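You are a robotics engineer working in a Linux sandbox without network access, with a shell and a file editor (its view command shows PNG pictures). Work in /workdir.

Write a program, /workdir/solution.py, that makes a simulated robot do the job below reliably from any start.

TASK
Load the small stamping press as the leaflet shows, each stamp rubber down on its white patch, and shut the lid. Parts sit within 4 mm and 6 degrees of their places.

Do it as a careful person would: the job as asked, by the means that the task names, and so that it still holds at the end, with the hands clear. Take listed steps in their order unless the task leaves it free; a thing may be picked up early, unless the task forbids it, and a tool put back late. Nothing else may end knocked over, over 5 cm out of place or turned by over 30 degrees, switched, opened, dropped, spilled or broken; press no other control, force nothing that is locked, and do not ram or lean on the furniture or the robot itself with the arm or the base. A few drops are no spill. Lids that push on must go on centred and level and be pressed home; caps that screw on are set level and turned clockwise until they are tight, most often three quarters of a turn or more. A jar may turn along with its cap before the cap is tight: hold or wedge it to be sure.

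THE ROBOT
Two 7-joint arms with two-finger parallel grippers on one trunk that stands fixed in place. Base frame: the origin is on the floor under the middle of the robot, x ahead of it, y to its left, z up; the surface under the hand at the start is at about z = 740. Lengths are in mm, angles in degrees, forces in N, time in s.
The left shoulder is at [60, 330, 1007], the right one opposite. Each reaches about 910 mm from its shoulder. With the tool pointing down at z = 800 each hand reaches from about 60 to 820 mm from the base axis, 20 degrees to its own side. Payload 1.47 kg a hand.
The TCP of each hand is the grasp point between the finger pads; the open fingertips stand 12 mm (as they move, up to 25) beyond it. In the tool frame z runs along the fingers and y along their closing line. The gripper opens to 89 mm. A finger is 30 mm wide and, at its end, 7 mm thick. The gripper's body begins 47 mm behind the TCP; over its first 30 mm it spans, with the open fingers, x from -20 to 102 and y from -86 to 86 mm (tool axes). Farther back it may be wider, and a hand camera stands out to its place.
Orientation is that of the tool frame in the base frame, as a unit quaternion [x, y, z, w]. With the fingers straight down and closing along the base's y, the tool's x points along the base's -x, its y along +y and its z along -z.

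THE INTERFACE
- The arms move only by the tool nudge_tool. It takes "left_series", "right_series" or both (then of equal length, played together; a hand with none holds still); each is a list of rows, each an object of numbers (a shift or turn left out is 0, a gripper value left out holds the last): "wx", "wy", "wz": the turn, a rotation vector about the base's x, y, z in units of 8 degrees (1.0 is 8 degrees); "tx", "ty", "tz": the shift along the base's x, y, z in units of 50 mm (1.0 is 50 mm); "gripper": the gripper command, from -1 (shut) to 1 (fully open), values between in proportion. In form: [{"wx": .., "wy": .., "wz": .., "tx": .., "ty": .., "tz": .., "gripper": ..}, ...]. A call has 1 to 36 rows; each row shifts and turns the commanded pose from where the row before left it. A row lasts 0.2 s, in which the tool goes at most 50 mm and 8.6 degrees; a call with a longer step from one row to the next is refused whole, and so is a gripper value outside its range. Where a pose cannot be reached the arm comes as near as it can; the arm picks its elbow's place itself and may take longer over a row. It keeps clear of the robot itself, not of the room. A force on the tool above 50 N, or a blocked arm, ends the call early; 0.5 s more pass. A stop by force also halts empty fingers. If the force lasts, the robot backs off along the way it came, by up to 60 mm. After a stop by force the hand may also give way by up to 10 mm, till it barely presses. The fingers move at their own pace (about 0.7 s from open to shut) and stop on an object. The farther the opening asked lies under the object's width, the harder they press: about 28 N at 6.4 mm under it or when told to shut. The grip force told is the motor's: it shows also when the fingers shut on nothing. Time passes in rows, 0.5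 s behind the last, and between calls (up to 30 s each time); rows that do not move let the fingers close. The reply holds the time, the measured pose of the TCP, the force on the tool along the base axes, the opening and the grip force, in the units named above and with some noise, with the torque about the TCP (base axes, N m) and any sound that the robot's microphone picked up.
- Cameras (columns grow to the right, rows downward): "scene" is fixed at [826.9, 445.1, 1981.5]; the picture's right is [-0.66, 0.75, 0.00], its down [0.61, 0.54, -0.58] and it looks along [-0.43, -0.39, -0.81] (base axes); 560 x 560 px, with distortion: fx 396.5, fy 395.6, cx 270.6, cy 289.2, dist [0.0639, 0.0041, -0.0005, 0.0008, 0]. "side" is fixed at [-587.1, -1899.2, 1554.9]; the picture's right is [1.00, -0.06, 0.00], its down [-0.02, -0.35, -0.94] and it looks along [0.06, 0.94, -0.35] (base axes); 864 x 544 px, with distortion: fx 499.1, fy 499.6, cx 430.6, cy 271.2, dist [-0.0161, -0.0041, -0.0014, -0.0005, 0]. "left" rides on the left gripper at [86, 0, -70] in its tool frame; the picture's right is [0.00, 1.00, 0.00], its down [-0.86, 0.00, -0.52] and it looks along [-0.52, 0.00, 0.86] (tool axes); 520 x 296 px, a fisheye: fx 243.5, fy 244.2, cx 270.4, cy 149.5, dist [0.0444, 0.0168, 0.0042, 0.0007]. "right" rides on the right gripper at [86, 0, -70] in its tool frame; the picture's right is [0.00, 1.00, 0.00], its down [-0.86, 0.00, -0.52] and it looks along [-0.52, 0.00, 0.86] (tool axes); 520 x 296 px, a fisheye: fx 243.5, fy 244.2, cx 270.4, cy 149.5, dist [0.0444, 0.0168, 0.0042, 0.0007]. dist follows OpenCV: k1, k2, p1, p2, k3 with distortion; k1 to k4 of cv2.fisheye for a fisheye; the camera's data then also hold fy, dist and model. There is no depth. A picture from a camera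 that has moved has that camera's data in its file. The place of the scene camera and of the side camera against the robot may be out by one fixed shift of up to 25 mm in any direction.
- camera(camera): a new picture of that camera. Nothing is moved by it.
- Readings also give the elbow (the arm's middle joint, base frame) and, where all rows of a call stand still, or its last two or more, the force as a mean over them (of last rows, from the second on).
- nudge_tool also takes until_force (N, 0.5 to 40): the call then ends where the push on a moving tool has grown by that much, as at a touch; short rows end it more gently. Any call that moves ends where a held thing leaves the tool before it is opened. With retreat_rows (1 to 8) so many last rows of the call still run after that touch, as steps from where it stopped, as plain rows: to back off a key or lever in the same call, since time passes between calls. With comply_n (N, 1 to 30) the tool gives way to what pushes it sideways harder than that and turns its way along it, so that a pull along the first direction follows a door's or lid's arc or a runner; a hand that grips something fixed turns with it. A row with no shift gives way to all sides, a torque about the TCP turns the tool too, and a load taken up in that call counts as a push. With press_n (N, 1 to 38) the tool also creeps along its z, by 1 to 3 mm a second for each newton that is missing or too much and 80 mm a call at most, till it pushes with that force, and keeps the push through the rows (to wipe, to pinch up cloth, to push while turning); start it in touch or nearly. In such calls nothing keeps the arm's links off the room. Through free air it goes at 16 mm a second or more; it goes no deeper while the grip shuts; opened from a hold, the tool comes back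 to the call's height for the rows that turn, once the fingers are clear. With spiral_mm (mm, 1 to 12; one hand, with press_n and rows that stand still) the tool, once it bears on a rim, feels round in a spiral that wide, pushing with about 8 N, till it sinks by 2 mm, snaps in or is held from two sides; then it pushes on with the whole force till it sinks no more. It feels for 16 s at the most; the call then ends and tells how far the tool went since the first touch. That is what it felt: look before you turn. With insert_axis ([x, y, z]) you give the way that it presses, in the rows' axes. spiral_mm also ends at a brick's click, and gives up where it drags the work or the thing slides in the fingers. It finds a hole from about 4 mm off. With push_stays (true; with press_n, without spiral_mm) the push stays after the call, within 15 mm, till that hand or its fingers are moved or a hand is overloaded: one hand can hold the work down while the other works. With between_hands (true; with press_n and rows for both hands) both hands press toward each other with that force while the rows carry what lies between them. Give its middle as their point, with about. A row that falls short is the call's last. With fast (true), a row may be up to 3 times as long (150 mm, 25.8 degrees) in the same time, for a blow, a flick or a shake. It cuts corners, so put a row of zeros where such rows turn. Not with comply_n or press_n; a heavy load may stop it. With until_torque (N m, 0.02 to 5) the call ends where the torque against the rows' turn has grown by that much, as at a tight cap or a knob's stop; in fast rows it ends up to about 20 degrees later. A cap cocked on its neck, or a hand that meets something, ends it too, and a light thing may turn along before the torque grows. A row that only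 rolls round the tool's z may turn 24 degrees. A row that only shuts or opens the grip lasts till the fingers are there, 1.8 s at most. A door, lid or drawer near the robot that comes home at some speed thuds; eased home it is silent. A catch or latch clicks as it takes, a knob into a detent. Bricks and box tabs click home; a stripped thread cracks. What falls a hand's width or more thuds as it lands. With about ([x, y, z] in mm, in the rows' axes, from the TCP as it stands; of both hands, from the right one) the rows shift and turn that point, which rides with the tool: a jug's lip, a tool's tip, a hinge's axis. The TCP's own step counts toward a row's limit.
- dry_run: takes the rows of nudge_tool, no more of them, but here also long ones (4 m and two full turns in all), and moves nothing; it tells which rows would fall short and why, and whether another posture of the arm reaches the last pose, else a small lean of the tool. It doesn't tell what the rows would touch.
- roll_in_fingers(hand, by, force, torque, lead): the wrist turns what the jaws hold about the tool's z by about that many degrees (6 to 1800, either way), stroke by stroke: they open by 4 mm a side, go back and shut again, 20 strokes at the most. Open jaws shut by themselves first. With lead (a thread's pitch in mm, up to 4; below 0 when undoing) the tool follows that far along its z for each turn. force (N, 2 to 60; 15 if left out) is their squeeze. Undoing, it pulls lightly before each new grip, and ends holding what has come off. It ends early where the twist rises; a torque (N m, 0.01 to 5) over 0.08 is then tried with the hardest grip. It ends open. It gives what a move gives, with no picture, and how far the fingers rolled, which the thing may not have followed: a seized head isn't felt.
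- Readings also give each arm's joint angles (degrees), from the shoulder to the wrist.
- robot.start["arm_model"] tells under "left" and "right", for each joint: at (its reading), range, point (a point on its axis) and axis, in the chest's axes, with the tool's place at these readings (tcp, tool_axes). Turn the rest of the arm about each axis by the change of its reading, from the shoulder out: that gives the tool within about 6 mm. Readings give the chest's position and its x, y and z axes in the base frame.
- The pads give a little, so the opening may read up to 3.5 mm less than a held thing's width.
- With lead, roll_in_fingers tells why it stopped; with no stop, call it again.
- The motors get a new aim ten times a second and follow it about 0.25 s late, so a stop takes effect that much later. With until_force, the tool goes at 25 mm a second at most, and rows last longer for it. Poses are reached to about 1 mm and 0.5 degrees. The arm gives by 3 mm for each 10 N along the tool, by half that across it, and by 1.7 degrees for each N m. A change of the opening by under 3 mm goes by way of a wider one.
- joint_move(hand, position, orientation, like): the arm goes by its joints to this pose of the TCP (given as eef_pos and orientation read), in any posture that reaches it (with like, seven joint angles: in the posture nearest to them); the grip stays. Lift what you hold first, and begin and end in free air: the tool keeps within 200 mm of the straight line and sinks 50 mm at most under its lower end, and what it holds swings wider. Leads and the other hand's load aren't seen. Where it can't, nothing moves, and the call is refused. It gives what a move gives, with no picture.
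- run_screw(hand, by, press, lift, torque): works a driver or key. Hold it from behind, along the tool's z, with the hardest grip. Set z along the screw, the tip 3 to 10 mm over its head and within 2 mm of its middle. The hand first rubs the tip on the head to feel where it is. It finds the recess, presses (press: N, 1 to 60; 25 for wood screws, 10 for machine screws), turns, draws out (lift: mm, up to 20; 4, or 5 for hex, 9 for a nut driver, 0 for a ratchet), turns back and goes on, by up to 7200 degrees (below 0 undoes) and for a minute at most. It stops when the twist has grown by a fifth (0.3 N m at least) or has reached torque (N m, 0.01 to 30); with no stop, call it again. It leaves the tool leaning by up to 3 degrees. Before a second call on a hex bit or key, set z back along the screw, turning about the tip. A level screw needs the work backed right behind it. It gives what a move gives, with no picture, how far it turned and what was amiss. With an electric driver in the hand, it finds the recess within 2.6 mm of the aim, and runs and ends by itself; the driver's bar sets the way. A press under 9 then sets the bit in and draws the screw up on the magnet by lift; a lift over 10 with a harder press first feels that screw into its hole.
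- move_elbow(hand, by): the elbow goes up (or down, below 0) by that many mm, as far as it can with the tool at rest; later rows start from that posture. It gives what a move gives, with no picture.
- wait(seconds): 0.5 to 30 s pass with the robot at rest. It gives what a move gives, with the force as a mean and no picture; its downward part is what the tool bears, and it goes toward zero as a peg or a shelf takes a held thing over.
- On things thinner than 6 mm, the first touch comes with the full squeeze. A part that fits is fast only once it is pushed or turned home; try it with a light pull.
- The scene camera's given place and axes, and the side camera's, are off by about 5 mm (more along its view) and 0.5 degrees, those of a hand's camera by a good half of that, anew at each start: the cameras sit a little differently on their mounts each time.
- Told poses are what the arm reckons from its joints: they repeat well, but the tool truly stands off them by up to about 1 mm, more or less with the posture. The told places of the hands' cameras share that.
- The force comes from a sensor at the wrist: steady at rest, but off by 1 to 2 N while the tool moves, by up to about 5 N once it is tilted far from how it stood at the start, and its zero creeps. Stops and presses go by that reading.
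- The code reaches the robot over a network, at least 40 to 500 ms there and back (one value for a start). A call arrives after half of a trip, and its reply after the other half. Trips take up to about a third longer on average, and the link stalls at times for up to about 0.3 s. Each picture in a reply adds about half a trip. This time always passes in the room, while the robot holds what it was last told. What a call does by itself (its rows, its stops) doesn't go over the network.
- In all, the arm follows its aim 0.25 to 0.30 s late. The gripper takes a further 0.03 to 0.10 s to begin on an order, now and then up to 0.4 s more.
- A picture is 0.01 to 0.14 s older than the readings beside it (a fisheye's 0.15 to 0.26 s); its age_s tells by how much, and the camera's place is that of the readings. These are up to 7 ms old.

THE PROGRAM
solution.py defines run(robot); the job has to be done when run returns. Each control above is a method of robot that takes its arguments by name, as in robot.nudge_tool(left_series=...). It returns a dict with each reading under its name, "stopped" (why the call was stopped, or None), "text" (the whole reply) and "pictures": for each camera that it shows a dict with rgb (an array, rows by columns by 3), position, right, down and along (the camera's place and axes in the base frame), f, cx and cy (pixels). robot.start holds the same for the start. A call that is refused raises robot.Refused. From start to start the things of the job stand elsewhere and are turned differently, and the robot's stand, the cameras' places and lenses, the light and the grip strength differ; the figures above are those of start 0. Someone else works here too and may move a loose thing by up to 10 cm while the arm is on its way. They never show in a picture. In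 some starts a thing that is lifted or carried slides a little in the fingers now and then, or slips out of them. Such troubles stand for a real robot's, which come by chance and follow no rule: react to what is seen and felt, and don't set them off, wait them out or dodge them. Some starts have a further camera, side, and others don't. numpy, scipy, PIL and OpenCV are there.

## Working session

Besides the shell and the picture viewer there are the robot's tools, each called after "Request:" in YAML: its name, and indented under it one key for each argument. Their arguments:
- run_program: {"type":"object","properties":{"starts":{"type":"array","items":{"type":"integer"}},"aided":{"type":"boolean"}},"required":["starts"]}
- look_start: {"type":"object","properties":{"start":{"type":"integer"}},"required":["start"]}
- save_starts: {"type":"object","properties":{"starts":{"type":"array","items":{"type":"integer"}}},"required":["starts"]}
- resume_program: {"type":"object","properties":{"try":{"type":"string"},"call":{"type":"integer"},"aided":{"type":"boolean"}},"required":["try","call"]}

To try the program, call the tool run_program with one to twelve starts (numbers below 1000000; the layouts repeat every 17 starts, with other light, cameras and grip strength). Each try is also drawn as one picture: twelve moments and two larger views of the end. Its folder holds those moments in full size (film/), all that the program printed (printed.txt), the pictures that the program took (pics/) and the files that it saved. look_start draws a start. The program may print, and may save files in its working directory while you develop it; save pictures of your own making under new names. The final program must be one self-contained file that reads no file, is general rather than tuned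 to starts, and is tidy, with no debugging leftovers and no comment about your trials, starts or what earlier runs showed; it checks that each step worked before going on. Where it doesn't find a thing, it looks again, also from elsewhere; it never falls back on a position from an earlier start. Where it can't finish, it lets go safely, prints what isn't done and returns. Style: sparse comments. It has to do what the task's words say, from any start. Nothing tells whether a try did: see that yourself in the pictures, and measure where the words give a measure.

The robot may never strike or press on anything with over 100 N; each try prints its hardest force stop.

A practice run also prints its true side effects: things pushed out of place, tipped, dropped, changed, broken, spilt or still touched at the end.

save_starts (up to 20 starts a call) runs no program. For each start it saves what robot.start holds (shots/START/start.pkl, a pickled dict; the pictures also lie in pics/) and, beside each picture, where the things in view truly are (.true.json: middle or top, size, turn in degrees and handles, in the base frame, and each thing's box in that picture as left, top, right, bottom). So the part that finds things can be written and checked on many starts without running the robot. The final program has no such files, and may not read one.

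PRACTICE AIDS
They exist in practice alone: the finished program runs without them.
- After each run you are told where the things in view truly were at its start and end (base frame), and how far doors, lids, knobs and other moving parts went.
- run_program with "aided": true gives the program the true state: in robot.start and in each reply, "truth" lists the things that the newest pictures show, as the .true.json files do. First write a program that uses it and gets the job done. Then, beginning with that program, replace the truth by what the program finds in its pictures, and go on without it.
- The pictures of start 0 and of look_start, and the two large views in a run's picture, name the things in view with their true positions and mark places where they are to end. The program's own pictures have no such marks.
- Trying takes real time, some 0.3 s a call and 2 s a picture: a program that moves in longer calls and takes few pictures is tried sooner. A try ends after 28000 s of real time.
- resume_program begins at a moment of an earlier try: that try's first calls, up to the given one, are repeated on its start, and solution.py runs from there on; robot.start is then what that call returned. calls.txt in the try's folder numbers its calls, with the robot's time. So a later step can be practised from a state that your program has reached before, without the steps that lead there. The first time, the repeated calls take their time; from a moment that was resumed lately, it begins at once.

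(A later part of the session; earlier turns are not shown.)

```bash
cd /workdir && cat dev/p3b.py dev/p3c.py
```

```text
# ---------------------------------------------------------------- the lid

class Lid:
    """A corner of each finger pinches the ends of the tab, which turns between them."""

    def __init__(self, bench):
        self.bench, self.arm, self.side, self.lean = bench, None, 1, 45

    def tool(self, angle):
        share = np.clip((120 - angle) / (120 - RAISED), 0, 1)
        lean, ahead = 45 + share * (self.lean - 45), self.bench.press.R @ X * self.side
        x, z = cos(lean) * ahead + sin(lean) * Z, sin(lean) * ahead - cos(lean) * Z
        pinch = self.bench.lid_frame(angle) @ (TAB - 2.5 * X)
        return Pose(pinch + 11.5 * x - (tip_reach(48) - 3.5) * z, np.c_[x, np.cross(z, x), z])

    def arc(self, start, end):
        return [self.tool(angle) for angle in np.linspace(start, end, int(abs(end - start) / 5) + 2)[1:]]

    def angle_in(self, view):
        """Open, shut or None, by where the tab shows."""
        for angle in (0.0, OPEN):
            values, seen = view.sample(self.bench.lid_frame(angle) @ (TAB + plane((0, 0), (2, 18), 2, 0)), teal(view))
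            TRACE("tab", view.arm, angle, float(seen.mean()), float((values * seen).mean()))
            if (values * seen).mean() > 0.4:
                return angle
        return None

    def see(self):
        for view in self.bench.press_views():
            angle = self.angle_in(view)
            if angle is not None:
                self.set(angle)
                return angle
        raise Trouble("the lid's tab is not to be seen")

    def set(self, angle):
        self.bench.lid_angle = angle
        self.bench.set_press(self.bench.press)

    def take(self, end, leans=(45,), hindrance=lambda arm, q: 0):
        """Takes hold of the tab in the way that suits a swing to that angle best."""
        start, options = self.bench.lid_angle, []
        for arm, self.side, self.lean in itertools.product((self.bench.left, self.bench.right), (1, -1), leans):
            if self.side < 0 or self.lean > 0:
                plan = arm.plan([self.tool(start) + Z * 50, self.tool(start)] + self.arc(start, end)[::-4][::-1], 62)
                if plan:
                    options.append((plan[0] + hindrance(arm, plan[2]), plan[1], arm, self.side, self.lean))
        if not options:
            raise Trouble("the lid is out of reach")
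        _, q, self.arm, self.side, self.lean = min(options, key=lambda option: option[0])
        self.arm.grip(62)
        self.arm.travel(self.tool(start) + Z * 50, q)
        self.bench.track_press(self.arm.look())
        self.arm.follow(self.tool(start) + Z * 25, speed=60)
        self.arm.trim(self.tool(start) + Z * 25)
        stop = self.arm.follow(self.tool(start), speed=10, guard=3)
        TRACE("tab", self.arm, self.side, self.lean, stop, self.arm.pose.p - self.tool(start).p)
        if np.linalg.norm(self.arm.pose.p - self.tool(start).p) > 3 or self.arm.grip(45) < 46.2:
            self.release()
            raise Miss("the fingers got no hold of the lid's tab")

    def swing(self, end):
        """Slows down near either end."""
        start = self.bench.lid_angle
        first, last = np.clip((start, end), 6, OPEN - 6)
        stop = (self.arm.follow(*self.arc(start, first), speed=20, guard=10)
                or self.arm.follow(*self.arc(first, last), speed=60))
        if not stop:
            self.arm.follow(*self.arc(last, end), speed=6, guard=5)
        TRACE("swing", self.arm, end, stop, self.arm.pose.p - self.tool(end).p)
        self.set(end)
        if stop or self.arm.opening < 46.2:
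            self.release()
            raise Miss("the lid did not follow")

    def release(self):
        self.arm.grip(62)
        self.arm.follow(self.arm.aim + Z * 60, speed=60)
        self.arm.busy = False

    def turn_to(self, end):
        for _ in range(4):
            if self.see() == end:
                return
            with suppress(Miss):
                self.take(end)
                self.swing(end)
                self.release()
        if self.see() != end:
            raise Trouble("the lid does not turn")

    @contextmanager
    def raised(self, point):
        """Holds the lid up so that the other hand can work around the point."""
        def hindrance(arm, q):
            other = arm.other
            tools = [Pose(np.r_[point[:2], 790], outward(other, point, lean) @ rot(Z, turn) @ DOWN)
                     for lean in (0, 20) for turn in range(0, 360, 90)]
            return sum(other.plan([tool, tool + Z * 60], 89, arm.body(q) + (0, 0, 0, 30)) is None for tool in tools)

        self.turn_to(OPEN)
        self.take(RAISED, (45, 15, -25), hindrance)
        self.swing(RAISED)
        self.arm.busy = True
        try:
            yield
        finally:
            self.arm.other.let_go()
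            self.arm.other.park()
            with suppress(Miss):
                self.swing(OPEN)
                self.release()
            self.turn_to(OPEN)


# ---------------------------------------------------------------- the magnets and stamps

class Parts:
    def __init__(self, bench, lid):
        self.bench, self.lid = bench, lid
        self.known, self.placed, self.mistaken = [], bench.placed, []
        for view in bench.overview:
            if view.arm is bench.left:
                self.spot(view, view.onto(view.centre, TABLE), 320)
        pointed = [part for part in self.known if part.kind in (HEART, BUTTERFLY)]
        for part in self.known:
            if pointed and part.kind is not MAGNET:
                part.pose = part.kind.like(part.pose, max(pointed, key=lambda p: p.score).pose)
        TRACE("known", bench.left, [(p.kind.name[2:7], round(p.score, 2), *p.pose.p[:2].round().tolist()) for p in self.known])

    # what lies where

    def loose(self, kind=None):
        return [part for part in self.known if part not in self.placed.values() and kind in (None, part.kind)]

    def goal(self, place):
        return self.bench.press @ self.bench.card @ place.pose

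    def in_well(self, point):
        return (np.abs(self.bench.press.inv @ point)[:2] < FRAME).all()

    def from_lid(self, points):
        return np.min([Column(box.corners()).beside(points) for box in self.bench.lid_boxes(OPEN)], 0)

    def covered(self, part, margin=2.0):
        on_lid = part.pose.p[2] > RIM + 2
        return not on_lid and self.from_lid(part.corners()).min() < margin

    def columns(self, without=None):
        """What the fingers have to keep clear of."""
        boxes = [Box(self.bench.press @ Pose.flat(*(side * (FRAME + WELL) / 2), RIM - 8), (*np.where(side, 8, FRAME), 8))
                 for side in np.r_[np.eye(2), -np.eye(2)]]
        boxes += [self.bench.room["bin"], *(self.bench.lid_boxes(OPEN) if self.bench.lid_angle == OPEN else ())]
        return [Column(thing.corners()) for thing in boxes + self.known if thing and thing is not without]

    def spot(self, view, near, radius):
        """Notes the missing parts that the view shows."""
        near, napkins = np.r_[near[:2], TABLE + 8], self.bench.room["bin"]
        tab = self.bench.lid_boxes(self.bench.lid_angle)[1].pose.p
        decoy = view.onto(view.project(tab), near[2] + 4)
        for kind in dict.fromkeys(place.kind for place in PLACES if place not in self.placed):
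            for score, pose in kind.spot(view, near, radius, 1.75)[:8]:
                if (kind is MAGNET and np.linalg.norm(pose.p - decoy) < 16) or (napkins and napkins.distance(pose.p) < 0):
                    continue
                if any(k is kind and np.linalg.norm(pose.p - p) < 12 for k, p in self.mistaken):
                    continue
                rivals = [part for part in self.known if part.pose.gap(pose)[0] < 16]
                if all(score > part.score for part in rivals):
                    self.known = [part for part in self.known if part not in rivals] + [Part(kind, pose, score)]
        for kind in KINDS:
            for part in sorted(self.loose(kind), key=lambda p: -p.score)[6 if kind is MAGNET else 2:]:
                self.known.remove(part)

    def look_around(self, point, turn=180):
        view = self.bench.look_over(point, turn, 260)
        if view is not None:
            self.spot(view, point, 230)
            TRACE("around", view.arm, point[:2], [(p.kind.name[2:7], round(p.score, 2), *p.pose.p[:2].round().tolist()) for p in self.loose() if p.score < 1])

    def close_views(self, part, turn):
        """Two pictures from either side of the part."""
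        point, options = part.pose.p, []
        for rank, arm in enumerate(self.bench.arms_for(point)):
            for lean, flip in itertools.product((0, 20, 35), (0, 180)):
                if not options or min(option[0] for option in options) > 2 * rank + lean / 20:
                    R = outward(arm, point, lean) @ rot(Z, part.pose.yaw + turn + flip) @ DOWN
                    tools = [Pose(point + R @ vec(0, side, -75), R) for side in (-45, 45)]
                    plan = arm.plan(tools, 89)
                    if plan:
                        options.append((plan[0] + 2 * rank + lean / 20, arm, plan[1], tools))
        if not options:
            return None
        _, arm, q, tools = min(options, key=lambda option: option[0])
        arm.travel(tools[0], q)
        first = arm.look()
        arm.follow(tools[1])
        return [first, arm.look()]

    def inspect(self, part):
        """Measures the part and its neighbours from close by; forgets what is not there."""
        for turn in (0, 50, -70):
            views = self.close_views(part, turn)
            found = views and locate(views, part.kind, part.pose, 30)
            TRACE("inspect", views and views[0].arm, part.kind.name, found and (found[0].p, round(found[0].yaw), found[0].R[2], round(found[1], 2)))
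            if found:
                break
        if not found or any(other.pose.gap(found[0])[0] < 6 for other in self.placed.values() if other is not part):
            self.known.remove(part)
            return False
        part.pose, part.score = levelled(found[0]), 1.0
        for other in self.loose():
            if other is not part and other.score < 1 and other.pose.gap(part.pose)[0] < 65:
                found = locate(views, other.kind, other.pose, 15)
                if found and found[0].gap(part.pose)[0] > 6:
                    other.pose, other.score = levelled(found[0]), 1.0
                elif other.score < 0.7:
                    self.known.remove(other)
        return True

    def find(self, kind):
        """A loose part of that kind, freshly measured."""
        rounds = [self.bench.press.p] + [vec(x, y, 0) for x, y in ((620, 220), (580, 430), (420, 280), (720, 60), (430, 20))]
        spots, self.mistaken = [*rounds, "lid", vec(740, 380, 0), vec(560, -220, 0), "again", *rounds], []
        for step in range(40):
            if self.loose(kind):
                part = min(self.loose(kind), key=lambda p: (p.score < 0.65, self.covered(p, 20), not self.in_well(p.pose.p), -p.score))
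                likely = part.score > 0.65
                if self.inspect(part):
                    return part
                self.mistaken.append((kind, part.pose.p))
                if likely:
                    self.look_around(part.pose.p)
            elif not spots:
                break
            elif not isinstance(spot := spots.pop(0), str):
                self.look_around(spot, 180 if step % 2 else 110)
            elif spot == "lid":
                self.uncover()
            else:
                self.mistaken = []
        raise Trouble(f"{kind.name} is not to be found")

    @cached_property
    def bare(self):
        points = plane((530, 150), (250, 350), 5, TABLE)
        return points[np.any([plain(view, points) for view in self.bench.overview], 0)]

    def clearings(self, near):
        """Free spots of the bench, the nearest first."""
        room = [Column(box.corners()) for box in self.bench.room.values() if box] + self.columns()
        spots = self.bare[np.min([column.beside(self.bare) for column in room] + [self.from_lid(self.bare) - 10], 0) > 50]
        spots = spots[np.argsort(np.linalg.norm((spots - near)[:, :2], axis=1))]
        for _ in range(14):
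            if len(spots):
                yield spots[0]
                spots = spots[np.linalg.norm(spots - spots[0], axis=1) > 70]

    # moving one part

    def plan(self, part, goals, grips=None):
        """The handiest way to bring the part to one of the goals, or None."""
        columns, options, best = self.columns(part), [], (np.inf, None)
        if part.pose.p[2] > RIM + 2:
            columns = [column for column in columns if column.top > part.pose.p[2]]
        for grip in grips or part.grips():
            fingers, take = finger_points(grip.width + 4), part.pose @ grip.tool
            spare = min([9] + [column.distance(take @ fingers) for column in columns])
            repeats = sum(4 * (abs(take.R[:, 1] @ tool.R[:, 1]) > 0.95) * (1 + (np.linalg.norm(take.p - tool.p) < 6))
                          for tool in part.blocked)
            for goal in goals if spare > -0.5 else ():
                gap = min([9] + [column.distance(goal @ grip.tool @ fingers) for column in columns])
                if gap > 0:
                    cost = grip.cost + repeats + max(0, 5 - spare) / 2 + max(0, 3 - gap) + abs(part.pose.gap(goal)[1]) / 360
                    options.append((cost, grip, goal, grip.width + 4 + 2 * np.clip(spare - 1.5, 0, 3)))
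        for cost, grip, goal, opening in sorted(options, key=lambda option: option[0]):
            if cost > best[0] - 0.3:
                break
            take, put, height = part.pose @ grip.tool, goal @ grip.tool, self.carry_height(part.pose.p, goal.p)
            for rank, arm in enumerate(self.bench.arms_for(part.pose.p)):
                plan = arm.plan([take + Z * 40, take, *carried(take, put, grip, height), put, put + Z * 45], opening)
                if plan and cost + plan[0] + rank < best[0]:
                    best = cost + plan[0] + rank, Move(arm, plan[1], grip, goal, opening, height)
        return best[1]

    def carry_height(self, start, end):
        """As low as the way allows."""
        tall = [box for box in self.bench.room.values() if box and box.corners()[:, 2].max() > LID_TOP + 6]
        for height in (max(783, start[2] + 15), 835):
            way = np.linspace(np.r_[start[:2], height], np.r_[end[:2], height], 30)
            if all(d.min() >= min(42, d[0] - 2, d[-1] - 2) for d in (box.distance(way) for box in tall)):
                return height
        return 900

    @staticmethod
    def refit(view, part):
        """The part's pose in one picture, or None if it is not about where it was."""
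        pose, share = fit_marks([view], part.pose, part.kind.marks, (4, 4, 0, 0, 0, 4), (5, 3, 2))
        TRACE("refit", view.arm, part.kind.name, share, *part.pose.gap(pose))
        return pose if share > 0.5 else None

    def pick(self, part, move):
        """Returns the tool's pose at the grip."""
        arm, grip, take = move.arm, move.grip, part.pose @ move.grip.tool
        arm.grip(move.opening)
        arm.travel(take + Z * 40, move.q)
        pose = self.refit(arm.look(), part)
        part.doubted = not part.doubted and (pose is None or part.pose.gap(pose)[0] > 3)
        if part.doubted:
            raise Miss(f"{part.kind.name} is no longer there")
        arm.follow(take + Z * 20, speed=60)
        arm.trim(take + Z * 20)
        if arm.follow(take + Z * 9, speed=12, guard=2) or arm.touch(-Z * 14, speed=5) is not None:
            floor = arm.pose.p[2] + 2 - take.p[2]
        else:
            floor = 0.0
        TRACE("down", arm, floor, grip.width, move.opening, grip.cost)
        if floor < 4:
            take += Z * max(floor, -1.5)
            arm.follow(take, speed=15)
            if -4.5 < arm.grip(0) - grip.width < 2.5:
                arm.loaded = True
                TRACE("held", arm)
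                return take
            arm.grip(move.opening)
        part.blocked += (take,)
        arm.follow(arm.aim + Z * 45, speed=60)
        raise Miss(f"the fingers got no hold of {part.kind.name}")

    def hold_check(self, part, move, stop):
        arm = move.arm
        if stop or arm.opening < move.grip.width - 5:
            TRACE("lost", arm, stop)
            part.pose = Pose.flat(*(arm.pose @ move.grip.tool.inv).p[:2], TABLE + 8, (arm.pose @ move.grip.tool.inv).yaw)
            arm.loaded = arm.opening >= move.grip.width - 5
            arm.let_go()
            raise Miss(f"{part.kind.name} slipped from the fingers")

    def set_down(self, part, move, put, unsure):
        """Lets the part go where it touches down. Returns False, still holding it, if it touches much too early."""
        arm = move.arm
        if arm.follow(put + Z * unsure, speed=15, guard=2) and arm.opening > move.grip.width - 5:
            return False
        arm.touch(-Z * (unsure + 5), speed=4)
        TRACE("put", arm, arm.pose.p - put.p)
        self.hold_check(part, move, None)
        part.pose, part.blocked = Pose(arm.pose.p, put.R) @ move.grip.tool.inv, ()
        arm.grip(move.grip.width + 3.5)
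        arm.loaded = False
        arm.follow(arm.aim + Z * 12, speed=20)
        arm.follow(arm.aim + Z * 38, speed=100)
        return True

    def shift(self, part, move):
        arm, grip, in_press = move.arm, move.grip, self.in_well(move.goal.p)
        relative = self.bench.press.inv @ move.goal
        take, put = self.pick(part, move), move.goal @ grip.tool
        lifted, hover = carried(take, put, grip, move.height)
        self.hold_check(part, move, arm.follow(take + Z * 8, speed=20, guard=15) or arm.follow(lifted, hover, speed=120))
        free = True
        if in_press:
            free = self.bench.track_press(arm.look()) and move.goal.gap(self.bench.press @ relative)[0] < 15
            TRACE("hover", arm, free)
            put = self.bench.press @ relative @ grip.tool
        if free:
            self.hold_check(part, move, arm.follow(put + Z * 20, speed=40))
            arm.trim(put + Z * 20)
            if self.set_down(part, move, put, 5.5 if in_press else 12):
                return
        self.hold_check(part, move, arm.follow(hover, lifted, speed=120))
        if not self.set_down(part, move, take, 6):
            arm.let_go()
        self.bench.see_press()
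        raise Miss(f"the place for {part.kind.name} was not free")

    # moving parts out of awkward places

    def set_aside(self, part, near, suits=lambda moved: True):
        for spot in self.clearings(near):
            lying = rot(Z, part.pose.yaw) @ rot(X, 90 * np.sign(part.pose.R[2, 1]) * part.on_side)
            goals = [Pose(spot + Z * (6 if part.on_side else 4), rot(Z, turn) @ lying) for turn in (0, 90, -90)]
            move = self.plan(part, goals)
            if move and suits(move.goal):
                self.shift(part, move)
                return True
        return False

    def topple(self, part):
        """Tips a magnet that lies on its side so far that it falls flat when let go."""
        side = np.sign(part.pose.R[2, 1])
        for spot in self.clearings(part.pose.p):
            goals = [Pose(spot + Z * 7.5, rot(Z, yaw) @ rot(X, side * 35)) for yaw in range(0, 360, 45)]
            move = not part.blocked and self.plan(part, goals, [part.grip(90 + 90 * side, 0, -10)])
            if move:
                self.shift(part, move)
                part.pose = Pose.flat(*part.pose.p[:2], part.pose.p[2] - 3.5, part.pose.yaw)
                return True
        return self.set_aside(part, vec(480, 250, 0))

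    def uncover(self):
        """Moves away what lies under the open lid."""
        hidden = [part.pose.p for part in self.loose() if self.covered(part, 30)]
        point = np.mean(hidden or [self.bench.lid_boxes(OPEN)[1].pose.p], 0)
        with suppress(Miss), self.lid.raised(point):
            self.mistaken = []
            self.look_around(point)
            for _ in range(10):
                hidden = [part for part in self.loose() if self.covered(part, 30)]
                if not hidden:
                    break
                part = max(hidden, key=lambda p: (-len(p.blocked), p.score))
                with suppress(Miss):
                    if self.inspect(part) and self.covered(part, 30) and not self.set_aside(part, part.pose.p):
                        part.blocked += (part.pose,)

    # the places

    def sits(self, part, place, within):
        goal = self.goal(place)
        distance, turn = goal.gap(part.kind.like(part.pose, goal))
        TRACE("sits", None, part.kind.name, distance, turn, part.pose.p[2] - goal.p[2])
        return distance < within and abs(turn) < 1.5 * within and part.pose.R[2, 2] > cos(7) and abs(part.pose.p[2] - goal.p[2]) < 4

    def check(self, view, part, place, within):
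        pose = self.refit(view, part)
        part.pose = pose or part.pose
        return (pose and self.sits(part, place, within)) or (self.inspect(part) and self.sits(part, place, within))

    def fill(self, place):
        for attempt in range(12):
            try:
                part = self.find(place.kind)
                goals = [self.goal(place) @ Pose.flat(0, 0, 0, turn) for turn in ((0, 180) if place.kind is MAGNET else (0,))]
                move = not (self.covered(part) or part.on_side) and self.plan(part, goals)
                if move:
                    self.shift(part, move)
                    view = move.arm.look()
                    self.bench.track_press(view)
                    if self.check(view, part, place, min(2 + 0.3 * attempt, 2.9)):
                        self.placed[place] = part
                        return
                elif not self.covered(part) and (self.topple(part) if part.on_side else self.relay(part, goals)):
                    continue
                elif self.covered(part, 30):
                    self.uncover()
                else:
                    raise Trouble(f"{place.kind.name} cannot be brought to its place")
            except Miss as miss:
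                TRACE("miss", None, str(miss))
        raise Trouble(f"{place.kind.name} does not stay in its place")

    def relay(self, part, goals):
        """Puts the part where it can be gripped anew, perhaps by the other hand."""
        def suits(pose):
            known, self.known = self.known, [other for other in self.known if other is not part]
            move, self.known = self.plan(Part(part.kind, pose), goals), known
            return move is not None

        return self.set_aside(part, vec(460, (part.pose.p[1] + goals[0].p[1]) / 2, 0), suits)

    def load(self):
        for _ in range(3):
            for place in PLACES:
                if place not in self.placed:
                    self.fill(place)
            view = self.bench.see_press()
            for place, part in list(self.placed.items()):
                if not self.check(view, part, place, 3.2):
                    del self.placed[place]
            if len(self.placed) == len(PLACES):
                return
        raise Trouble("the parts do not stay in their places")


def run(robot):
    bench = Bench(robot)
    lid, steps = Lid(bench), ["foam pad", "grid sheet", "card", "magnets and stamps", "shutting the lid"]
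    TRACE("start", bench)
    try:
        bench.survey()
        sheets = Sheets(bench)
        for sheet in (PAD, GRID, CARD):
            sheets.load(sheet)
            steps.pop(0)
        Parts(bench, lid).load()
        steps.pop(0)
        lid.turn_to(0.0)
        print("The press is loaded and shut.")
    except (Trouble, robot.Refused) as trouble:
        print(f"Not done: {', '.join(steps)} ({trouble}).")
    for arm in (bench.left, bench.right):
        with suppress(Trouble, robot.Refused):
            arm.let_go()
```

```bash
cd /workdir && cat dev/p2a.py dev/p2.py; sed -n 420,440p dev/p1.py
```

```text
    def ray(self, pixels):
        flat = (np.asarray(pixels, float) - self.centre) / self.focal
        t = r = np.linalg.norm(flat, axis=-1, keepdims=True) + 1e-9
        for _ in range(8):
            t = r / np.polyval(np.r_[self.dist[::-1], 1], t * t)
        return np.concatenate([flat / r * np.sin(t), np.cos(t)], -1) @ self.camera().R.T

    def onto(self, pixels, height):
        rays, eye = self.ray(pixels), self.camera().p
        return eye + rays * (height - eye[2]) / np.minimum(rays[..., 2:], -1e-3)

    @cached_property
    def clear(self):
        """1 where the picture is not hidden by the hand's own fingers."""
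        mask = np.ones(self.rgb.shape[:2], np.uint8)
        inner, tip = self.opening / 2 - 0.5, tip_reach(self.opening) + 1
        for sign in (-1, 1):
            for width, near, far in ((9, tip - 14, tip), (16, tip - 44, tip - 11), (22, tip - 75, tip - 44)):
                grid = np.mgrid[-16:16:3j, inner:inner + width:3j, near:far:4j].reshape(3, -1).T * (1, sign, 1)
                cv2.fillConvexPoly(mask, cv2.convexHull(np.int32(self.project(self.tool @ grid))), 0)
        return cv2.erode(mask, np.ones((3, 3)), borderValue=0).astype(np.float32)

    @cached_property
    def logs(self):
        """Logarithms of the colours, without the camera's cast."""
        return np.log(cv2.GaussianBlur(self.rgb, (0, 0), 0.6) * self.arm.gain + 12).astype(np.float32)

    @cached_property
    def hue(self):
        """Red over green and blue over green."""
        return self.logs[..., ::2] - self.logs[..., 1:2]

    def read(self, pixels, image):
        """The image's values at the pixels, and which of them can be seen."""
        shape, n = pixels.shape[:-1], pixels.size // 2
        at = np.pad(pixels.reshape(-1, 2), ((0, 1024 - n % 1024), (0, 0))).reshape(-1, 1024, 2).astype(np.float32)
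        values, clear = (cv2.remap(i, at, None, cv2.INTER_LINEAR).reshape(-1, *i.shape[2:])[:n] for i in (image, self.clear))
        return values.reshape(shape + image.shape[2:]), clear.reshape(shape) > 0.99

    def sample(self, points, image):
        return self.read(self.project(points), image)


def ramp(value, low, high):
    return np.clip((value - low) / (high - low), 0, 1).astype(np.float32)


def wooden(view):
    return (np.abs(view.hue - (0.18, -0.29)) < (0.1, 0.14)).all(-1).astype(np.float32)


def grey(view):
    return ramp(np.linalg.norm(view.hue - (0.01, -0.04), axis=-1), 0.2, 0.12)


def teal(view):
    return ramp(view.hue[..., 1] - 0.35 * view.hue[..., 0], 0.03, 0.2) * ramp(view.hue[..., 0], -0.1, -0.3)


def red(view):
    return ramp(view.hue[..., 0], 0.3, 0.6) * ramp(view.hue[..., 1], -0.4, -0.25)


def lilac(view):
    return ramp(view.hue.min(-1), 0.0, 0.1)


def plane(middle, half, step, height):
    """A level grid of points; x runs along the columns and y along the rows."""
    xs, ys = (middle[i] + np.arange(-half[i], half[i] + step / 2, step) for i in (0, 1))
    return np.stack(np.broadcast_arrays(xs, ys[:, None], float(height)), -1)


def blobs(mask):
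    labels = ndimage.label(mask)[0]
    return [np.argwhere(labels[box] == i + 1) + (box[0].start, box[1].start)
            for i, box in enumerate(ndimage.find_objects(labels))]


def measure_cast(view):
    """Channel gains that give the table its usual colour."""
    colours, seen = view.sample(plane((520, 0), (280, 550), 8, TABLE), view.rgb)
    r, g, b = colours[seen].T
    wood = np.median(colours[seen][(r > 1.06 * g) & (g > 1.15 * b) & (g > 40)], axis=0)
    return vec(1.21, 1, 0.725) * wood[1] / wood


def nudged(pose, change):
    return pose @ Pose(change[:3], rot(change[3:6], 1))


def line(a, b, outward, spacing):
    """Points along an edge, each with the edge's direction and the way out of the body."""
    a, b = np.asarray(a, float), np.asarray(b, float)
    n = max(3, int(np.linalg.norm(b - a) / spacing))
    points = a + np.outer((np.arange(n) + 1) / (n + 1), b - a)
    return np.stack(np.broadcast_arrays(points, unit(b - a), unit(outward)), 1)


def outline(half, eye, spacing, middle=(0, 0, 0), without=None):
    """Edges around those faces of a box that the eye sees, less the face whose normal is `without`."""
    half, eye = np.asarray(half, float), eye - middle
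    faces = [s * axis for axis in (X, Y, Z) for s in (-1, 1)]
    shown = [eye @ f > np.abs(f) @ half and not np.array_equal(f, without) for f in faces]
    edges = [np.zeros((0, 3, 3))]
    for (f, f_shown), (g, g_shown) in itertools.permutations(zip(faces, shown), 2):
        if f_shown and not g_shown and f @ g == 0:
            centre, run = middle + (f + g) * half, np.cross(f, g) * half
            edges.append(line(centre - run, centre + run, g, spacing))
    return np.concatenate(edges)


def find_edges(view, pose, edges, image, reach, least):
    """Looks across each edge for the step in the image: a fall on the way out, or any change of a colour image.
    Returns the edge points that have one, the pixels found and the picture's normals there."""
    at = view.project(pose @ edges[:, 0])
    along, out = (view.project(pose @ (edges[:, 0] + 0.5 * edges[:, i])) - at for i in (1, 2))
    along /= np.linalg.norm(along, axis=1, keepdims=True) + 1e-9
    normal = along[:, ::-1] * (1, -1)
    normal *= np.where((normal * out).sum(1) < 0, -1, 1)[:, None]
    offsets = np.arange(-reach - 1.5, reach + 1.6, 0.5)
    pixels = (at[:, None, None] + offsets[:, None, None] * normal[:, None, None]
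              + np.arange(-1.5, 2)[:, None] * along[:, None, None])
    values, seen = view.read(pixels, image)
    profile = values.mean(2)
    step = profile[:, :-4] - profile[:, 4:]
    step, offsets = np.linalg.norm(step, axis=2) if step.ndim == 3 else step, offsets[2:-2]
    peak = (step[:, 1:-1] >= step[:, :-2]) & (step[:, 1:-1] > step[:, 2:])
    liking = np.where(peak, step[:, 1:-1], 0) * np.exp(-0.7 * (offsets[1:-1] / reach) ** 2)
    rows, k = np.arange(len(at)), liking.argmax(1) + 1
    before, top, after = (step[rows, k + i] for i in (-1, 0, 1))
    offset = offsets[k] + 0.25 * (before - after) / np.minimum(before - 2 * top + after, -1e-6)
    visible = seen.all((1, 2))
    good = visible & (top > least) & (liking.max(1) > 0)
    return edges[good, 0], (at + offset[:, None] * normal)[good], normal[good], visible.sum()


def fit_marks(views, pose, marks, freedom, reaches, calibrate=False):
    """Moves the pose until the marks found in the views meet their points. `marks(view, pose, reach)` gives
    results as of find_edges. Returns the pose and the share of the visible marks that agree with it."""
    arm, start, change = views[0].arm, pose, np.zeros(6)
    spread = np.r_[np.maximum(freedom, 1e-3), [2, 2, 3.5, 0.3, 0.3, 0.3] if calibrate else []]
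    for reach in reaches:
        found = [(view, *result) for view in views for result in marks(view, pose, reach)]

        def misses(x):
            moved, mount = nudged(start, x), x[6:] if calibrate else None
            return np.concatenate([((view.project(moved @ points, mount) - pixels) * normals).sum(1)
                                   for view, points, pixels, normals, _ in found])

        def residuals(scaled):
            miss = misses(scaled * spread) / max(0.5, reach / 4)
            return np.r_[np.sign(miss) * np.sqrt(np.log1p(miss ** 2)), scaled]

        x = np.r_[change, arm.mount if calibrate else []]
        x = least_squares(residuals, x / spread, max_nfev=12).x * spread
        change, pose = x[:6], nudged(start, x)
        if calibrate:
            arm.mount = x[6:]
    return pose, (np.abs(misses(x)) < 1.2).sum() / max(12, sum(f[-1] for f in found))


# ---------------------------------------------------------------- finding the press

FRAME, WELL, RIM, FLOOR = vec(91, 115), vec(75, 99), 758.0, 744.0
DOT = vec(-83, -107, RIM)


def spot_dot(view, pose, reach):
    patch = pose @ plane(DOT, (7 + reach, 7 + reach), 0.5, RIM)
    weight, seen = view.sample(patch, red(view))
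    if not seen.all() or not 25 < weight.sum() / 4 < 160:
        return np.zeros((0, 3)), np.zeros((0, 2)), np.zeros((0, 2)), 0
    middle = view.project((patch * weight[..., None]).sum((0, 1)) / weight.sum())
    return np.tile(DOT, (12, 1)), np.tile(middle, (12, 1)), np.tile(np.eye(2), (6, 1)), 12


def press_marks(view, pose, reach):
    eye = pose.inv @ view.camera().p
    outer = outline((*FRAME, 8.5), eye, 8, Z * (RIM - 8.5))
    outer = outer[outer[:, 0, 0] < FRAME[0] - 1]
    if reach > 4:
        return [find_edges(view, pose, outer, grey(view), reach, 0.3), spot_dot(view, pose, reach)]
    inner, well = [np.zeros((0, 3, 3))], np.r_[WELL, 0]
    for side in (X, -X, Y, -Y):
        if (side * well - eye) @ side > 0.25 * (eye[2] - RIM):
            middle, run = side * well + Z * RIM, np.cross(Z, side) * well
            inner.append(line(middle - run, middle + run, -side, 8))
    return [find_edges(view, pose, outer, view.rgb, reach, 14), spot_dot(view, pose, reach),
            find_edges(view, pose, np.concatenate(inner), view.rgb.mean(2), reach, 6)]


def find_press(views):
    """Tries a dark frame in every direction around each red dot."""
    rim, around = (np.concatenate([line((*a, RIM), (*b, RIM), Z, 12)[:, 0] for a, b in zip(c, np.roll(c, 1, 0))])
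                   for c in ((FRAME + margin) * [(1, 1), (1, -1), (-1, -1), (-1, 1)] for margin in (-7, 14)))
    turns = np.array([rot(Z, yaw) for yaw in range(0, 360, 2)])
    greys, best = [grey(view) * (view.logs.mean(2) < np.percentile(view.logs, 70)) for view in views], (0.5, None)
    for view in views:
        for blob in blobs(red(view) * view.clear > 0.3):
            dot = view.onto(blob.mean(0)[::-1], RIM)
            if not 3 <= len(blob) < 400 or not 150 < dot[0] < 1000 or abs(dot[1]) > 700:
                continue
            shares = []
            for ring in (rim, around):
                points = dot + (ring - DOT) @ turns.transpose(0, 2, 1)
                values, seen = np.array([v.sample(points, g) for v, g in zip(views, greys)]).swapaxes(0, 1)
                shares.append((values * seen).sum((0, 2)) / np.maximum(seen.sum((0, 2)), 0.7 * len(ring)))
            score = shares[0] - shares[1]
            if score.max() > best[0]:
                R = turns[score.argmax()]
                best = score.max(), Pose(dot - R @ DOT, R)
    return best[1]


# ---------------------------------------------------------------- finding the sheets in their holder

SLOT = 746.0


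@dataclass(frozen=True)
class Sheet:
    """Its frame lies as the press's will: z is the face that ends up, and x points up while it stands in the holder."""
    name: str
    half: tuple
    rest: float
    face: callable
    back: callable


def black(view):
    return ramp(view.logs.mean(2) - np.percentile(view.logs, 70), -0.7, -1.0)


def lit_grey(view):
    return grey(view) * (1 - black(view))


PAD = Sheet("the foam pad", (74, 98, 2), FLOOR, black, black)
GRID = Sheet("the grid sheet", (74, 98, 1), FLOOR + 4, lit_grey, black)
CARD = Sheet("the card", (57, 81, 0.5), FLOOR + 5.5, lilac, grey)


def upper_edges(views, near, height, length):
    """Straight edges of that length that the views agree on at that height, as poses with z across the edge."""
    step, half, found = 2.0, 150, []
    maps = [np.dstack(view.sample(plane(near, (half * step,) * 2, step, height), view.logs)).astype(np.float32)
            for view in views]
    for yaw in range(-51, 52, 3):
        steps, seen = [], []
        for image in (cv2.warpAffine(m, cv2.getRotationMatrix2D((half, half), yaw, 1), m.shape[:2]) for m in maps):
            change = np.linalg.norm(cv2.Sobel(cv2.blur(image[..., :3], (5, 1)), -1, 0, 1), axis=2)
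            steps.append(cv2.dilate(np.tanh(change), np.ones((3, 1))))
            seen.append(cv2.erode(image[..., 3], np.ones((5, 5))) > 0.99)
        agreed = np.where(np.sum(seen, 0) >= 2, np.where(seen, steps, 1).min(0), 0.5).astype(np.float32)
        kernel = np.r_[np.full(12, -0.5 / 24), np.full(int(length / step), step / length), np.full(12, -0.5 / 24)]
        score = cv2.GaussianBlur(cv2.filter2D(agreed, -1, kernel[None]), (0, 0), 1)
        for row, column in np.argwhere((score > 0.35) & (score == cv2.dilate(score, np.ones((11, 41))))):
            R = rot(Z, yaw)
            middle = np.r_[near[:2], height] + R @ vec(column - half, row - half, 0) * step
            found.append((score[row, column], Pose(middle, R @ np.c_[Z, X, Y])))
    return sorted(found, key=lambda f: -f[0])[:60]


def find_sheet(views, sheet, near):
    """Needs views of both its sides."""
    half = np.array(sheet.half, float)
    strip = plane((half[0] - 18, 0), (8, half[1] - 10), 4, 0)
    looks = [(view, sheet.face(view), sheet.back(view)) for view in views]

    def likeness(pose):
        shares = {1: [0], -1: [0]}
        for view, face, back in looks:
            sight = unit(view.camera().p - pose @ (X * half[0])) @ pose.R[:, 2]
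            values, seen = view.sample(pose @ strip, face if sight > 0 else back)
            if abs(sight) > 0.12 and seen.mean() > 0.4:
                shares[np.sign(sight)].append(values[seen].mean())
        return min(1.0, 2.5 * max(shares[1]), 2.5 * max(shares[-1])) * (max(shares[1]) + max(shares[-1]) + 2) / 4

    def marks(view, pose, reach):
        edges = outline(half, pose.inv @ view.camera().p, 5)
        return [find_edges(view, pose, edges[edges[:, 0, 0] > half[0] - 55], view.rgb, reach, 10)]

    poses = [(score, edge @ Pose(-X * half[0], rot(X, flip)))
             for score, edge in upper_edges(views, near, SLOT + 2 * half[0], 2 * half[1]) for flip in (0, 180)]
    score, pose = max(((score * likeness(pose), pose) for score, pose in poses), key=lambda f: f[0], default=(0, None))
    if score < 0.3:
        return None
    pose, share = fit_marks(views, pose, marks, (1, 10, 10, 4, 0.5, 0.5), (8, 4, 2, 2))
    return pose if share > 0.55 else None
        t = np.minimum(np.arctan2(r, q[..., 2]), 1.5)
        return q[..., :2] * (t * np.polyval(np.r_[self.dist[::-1], 1], t * t) / r)[..., None] * self.focal + self.centre
```

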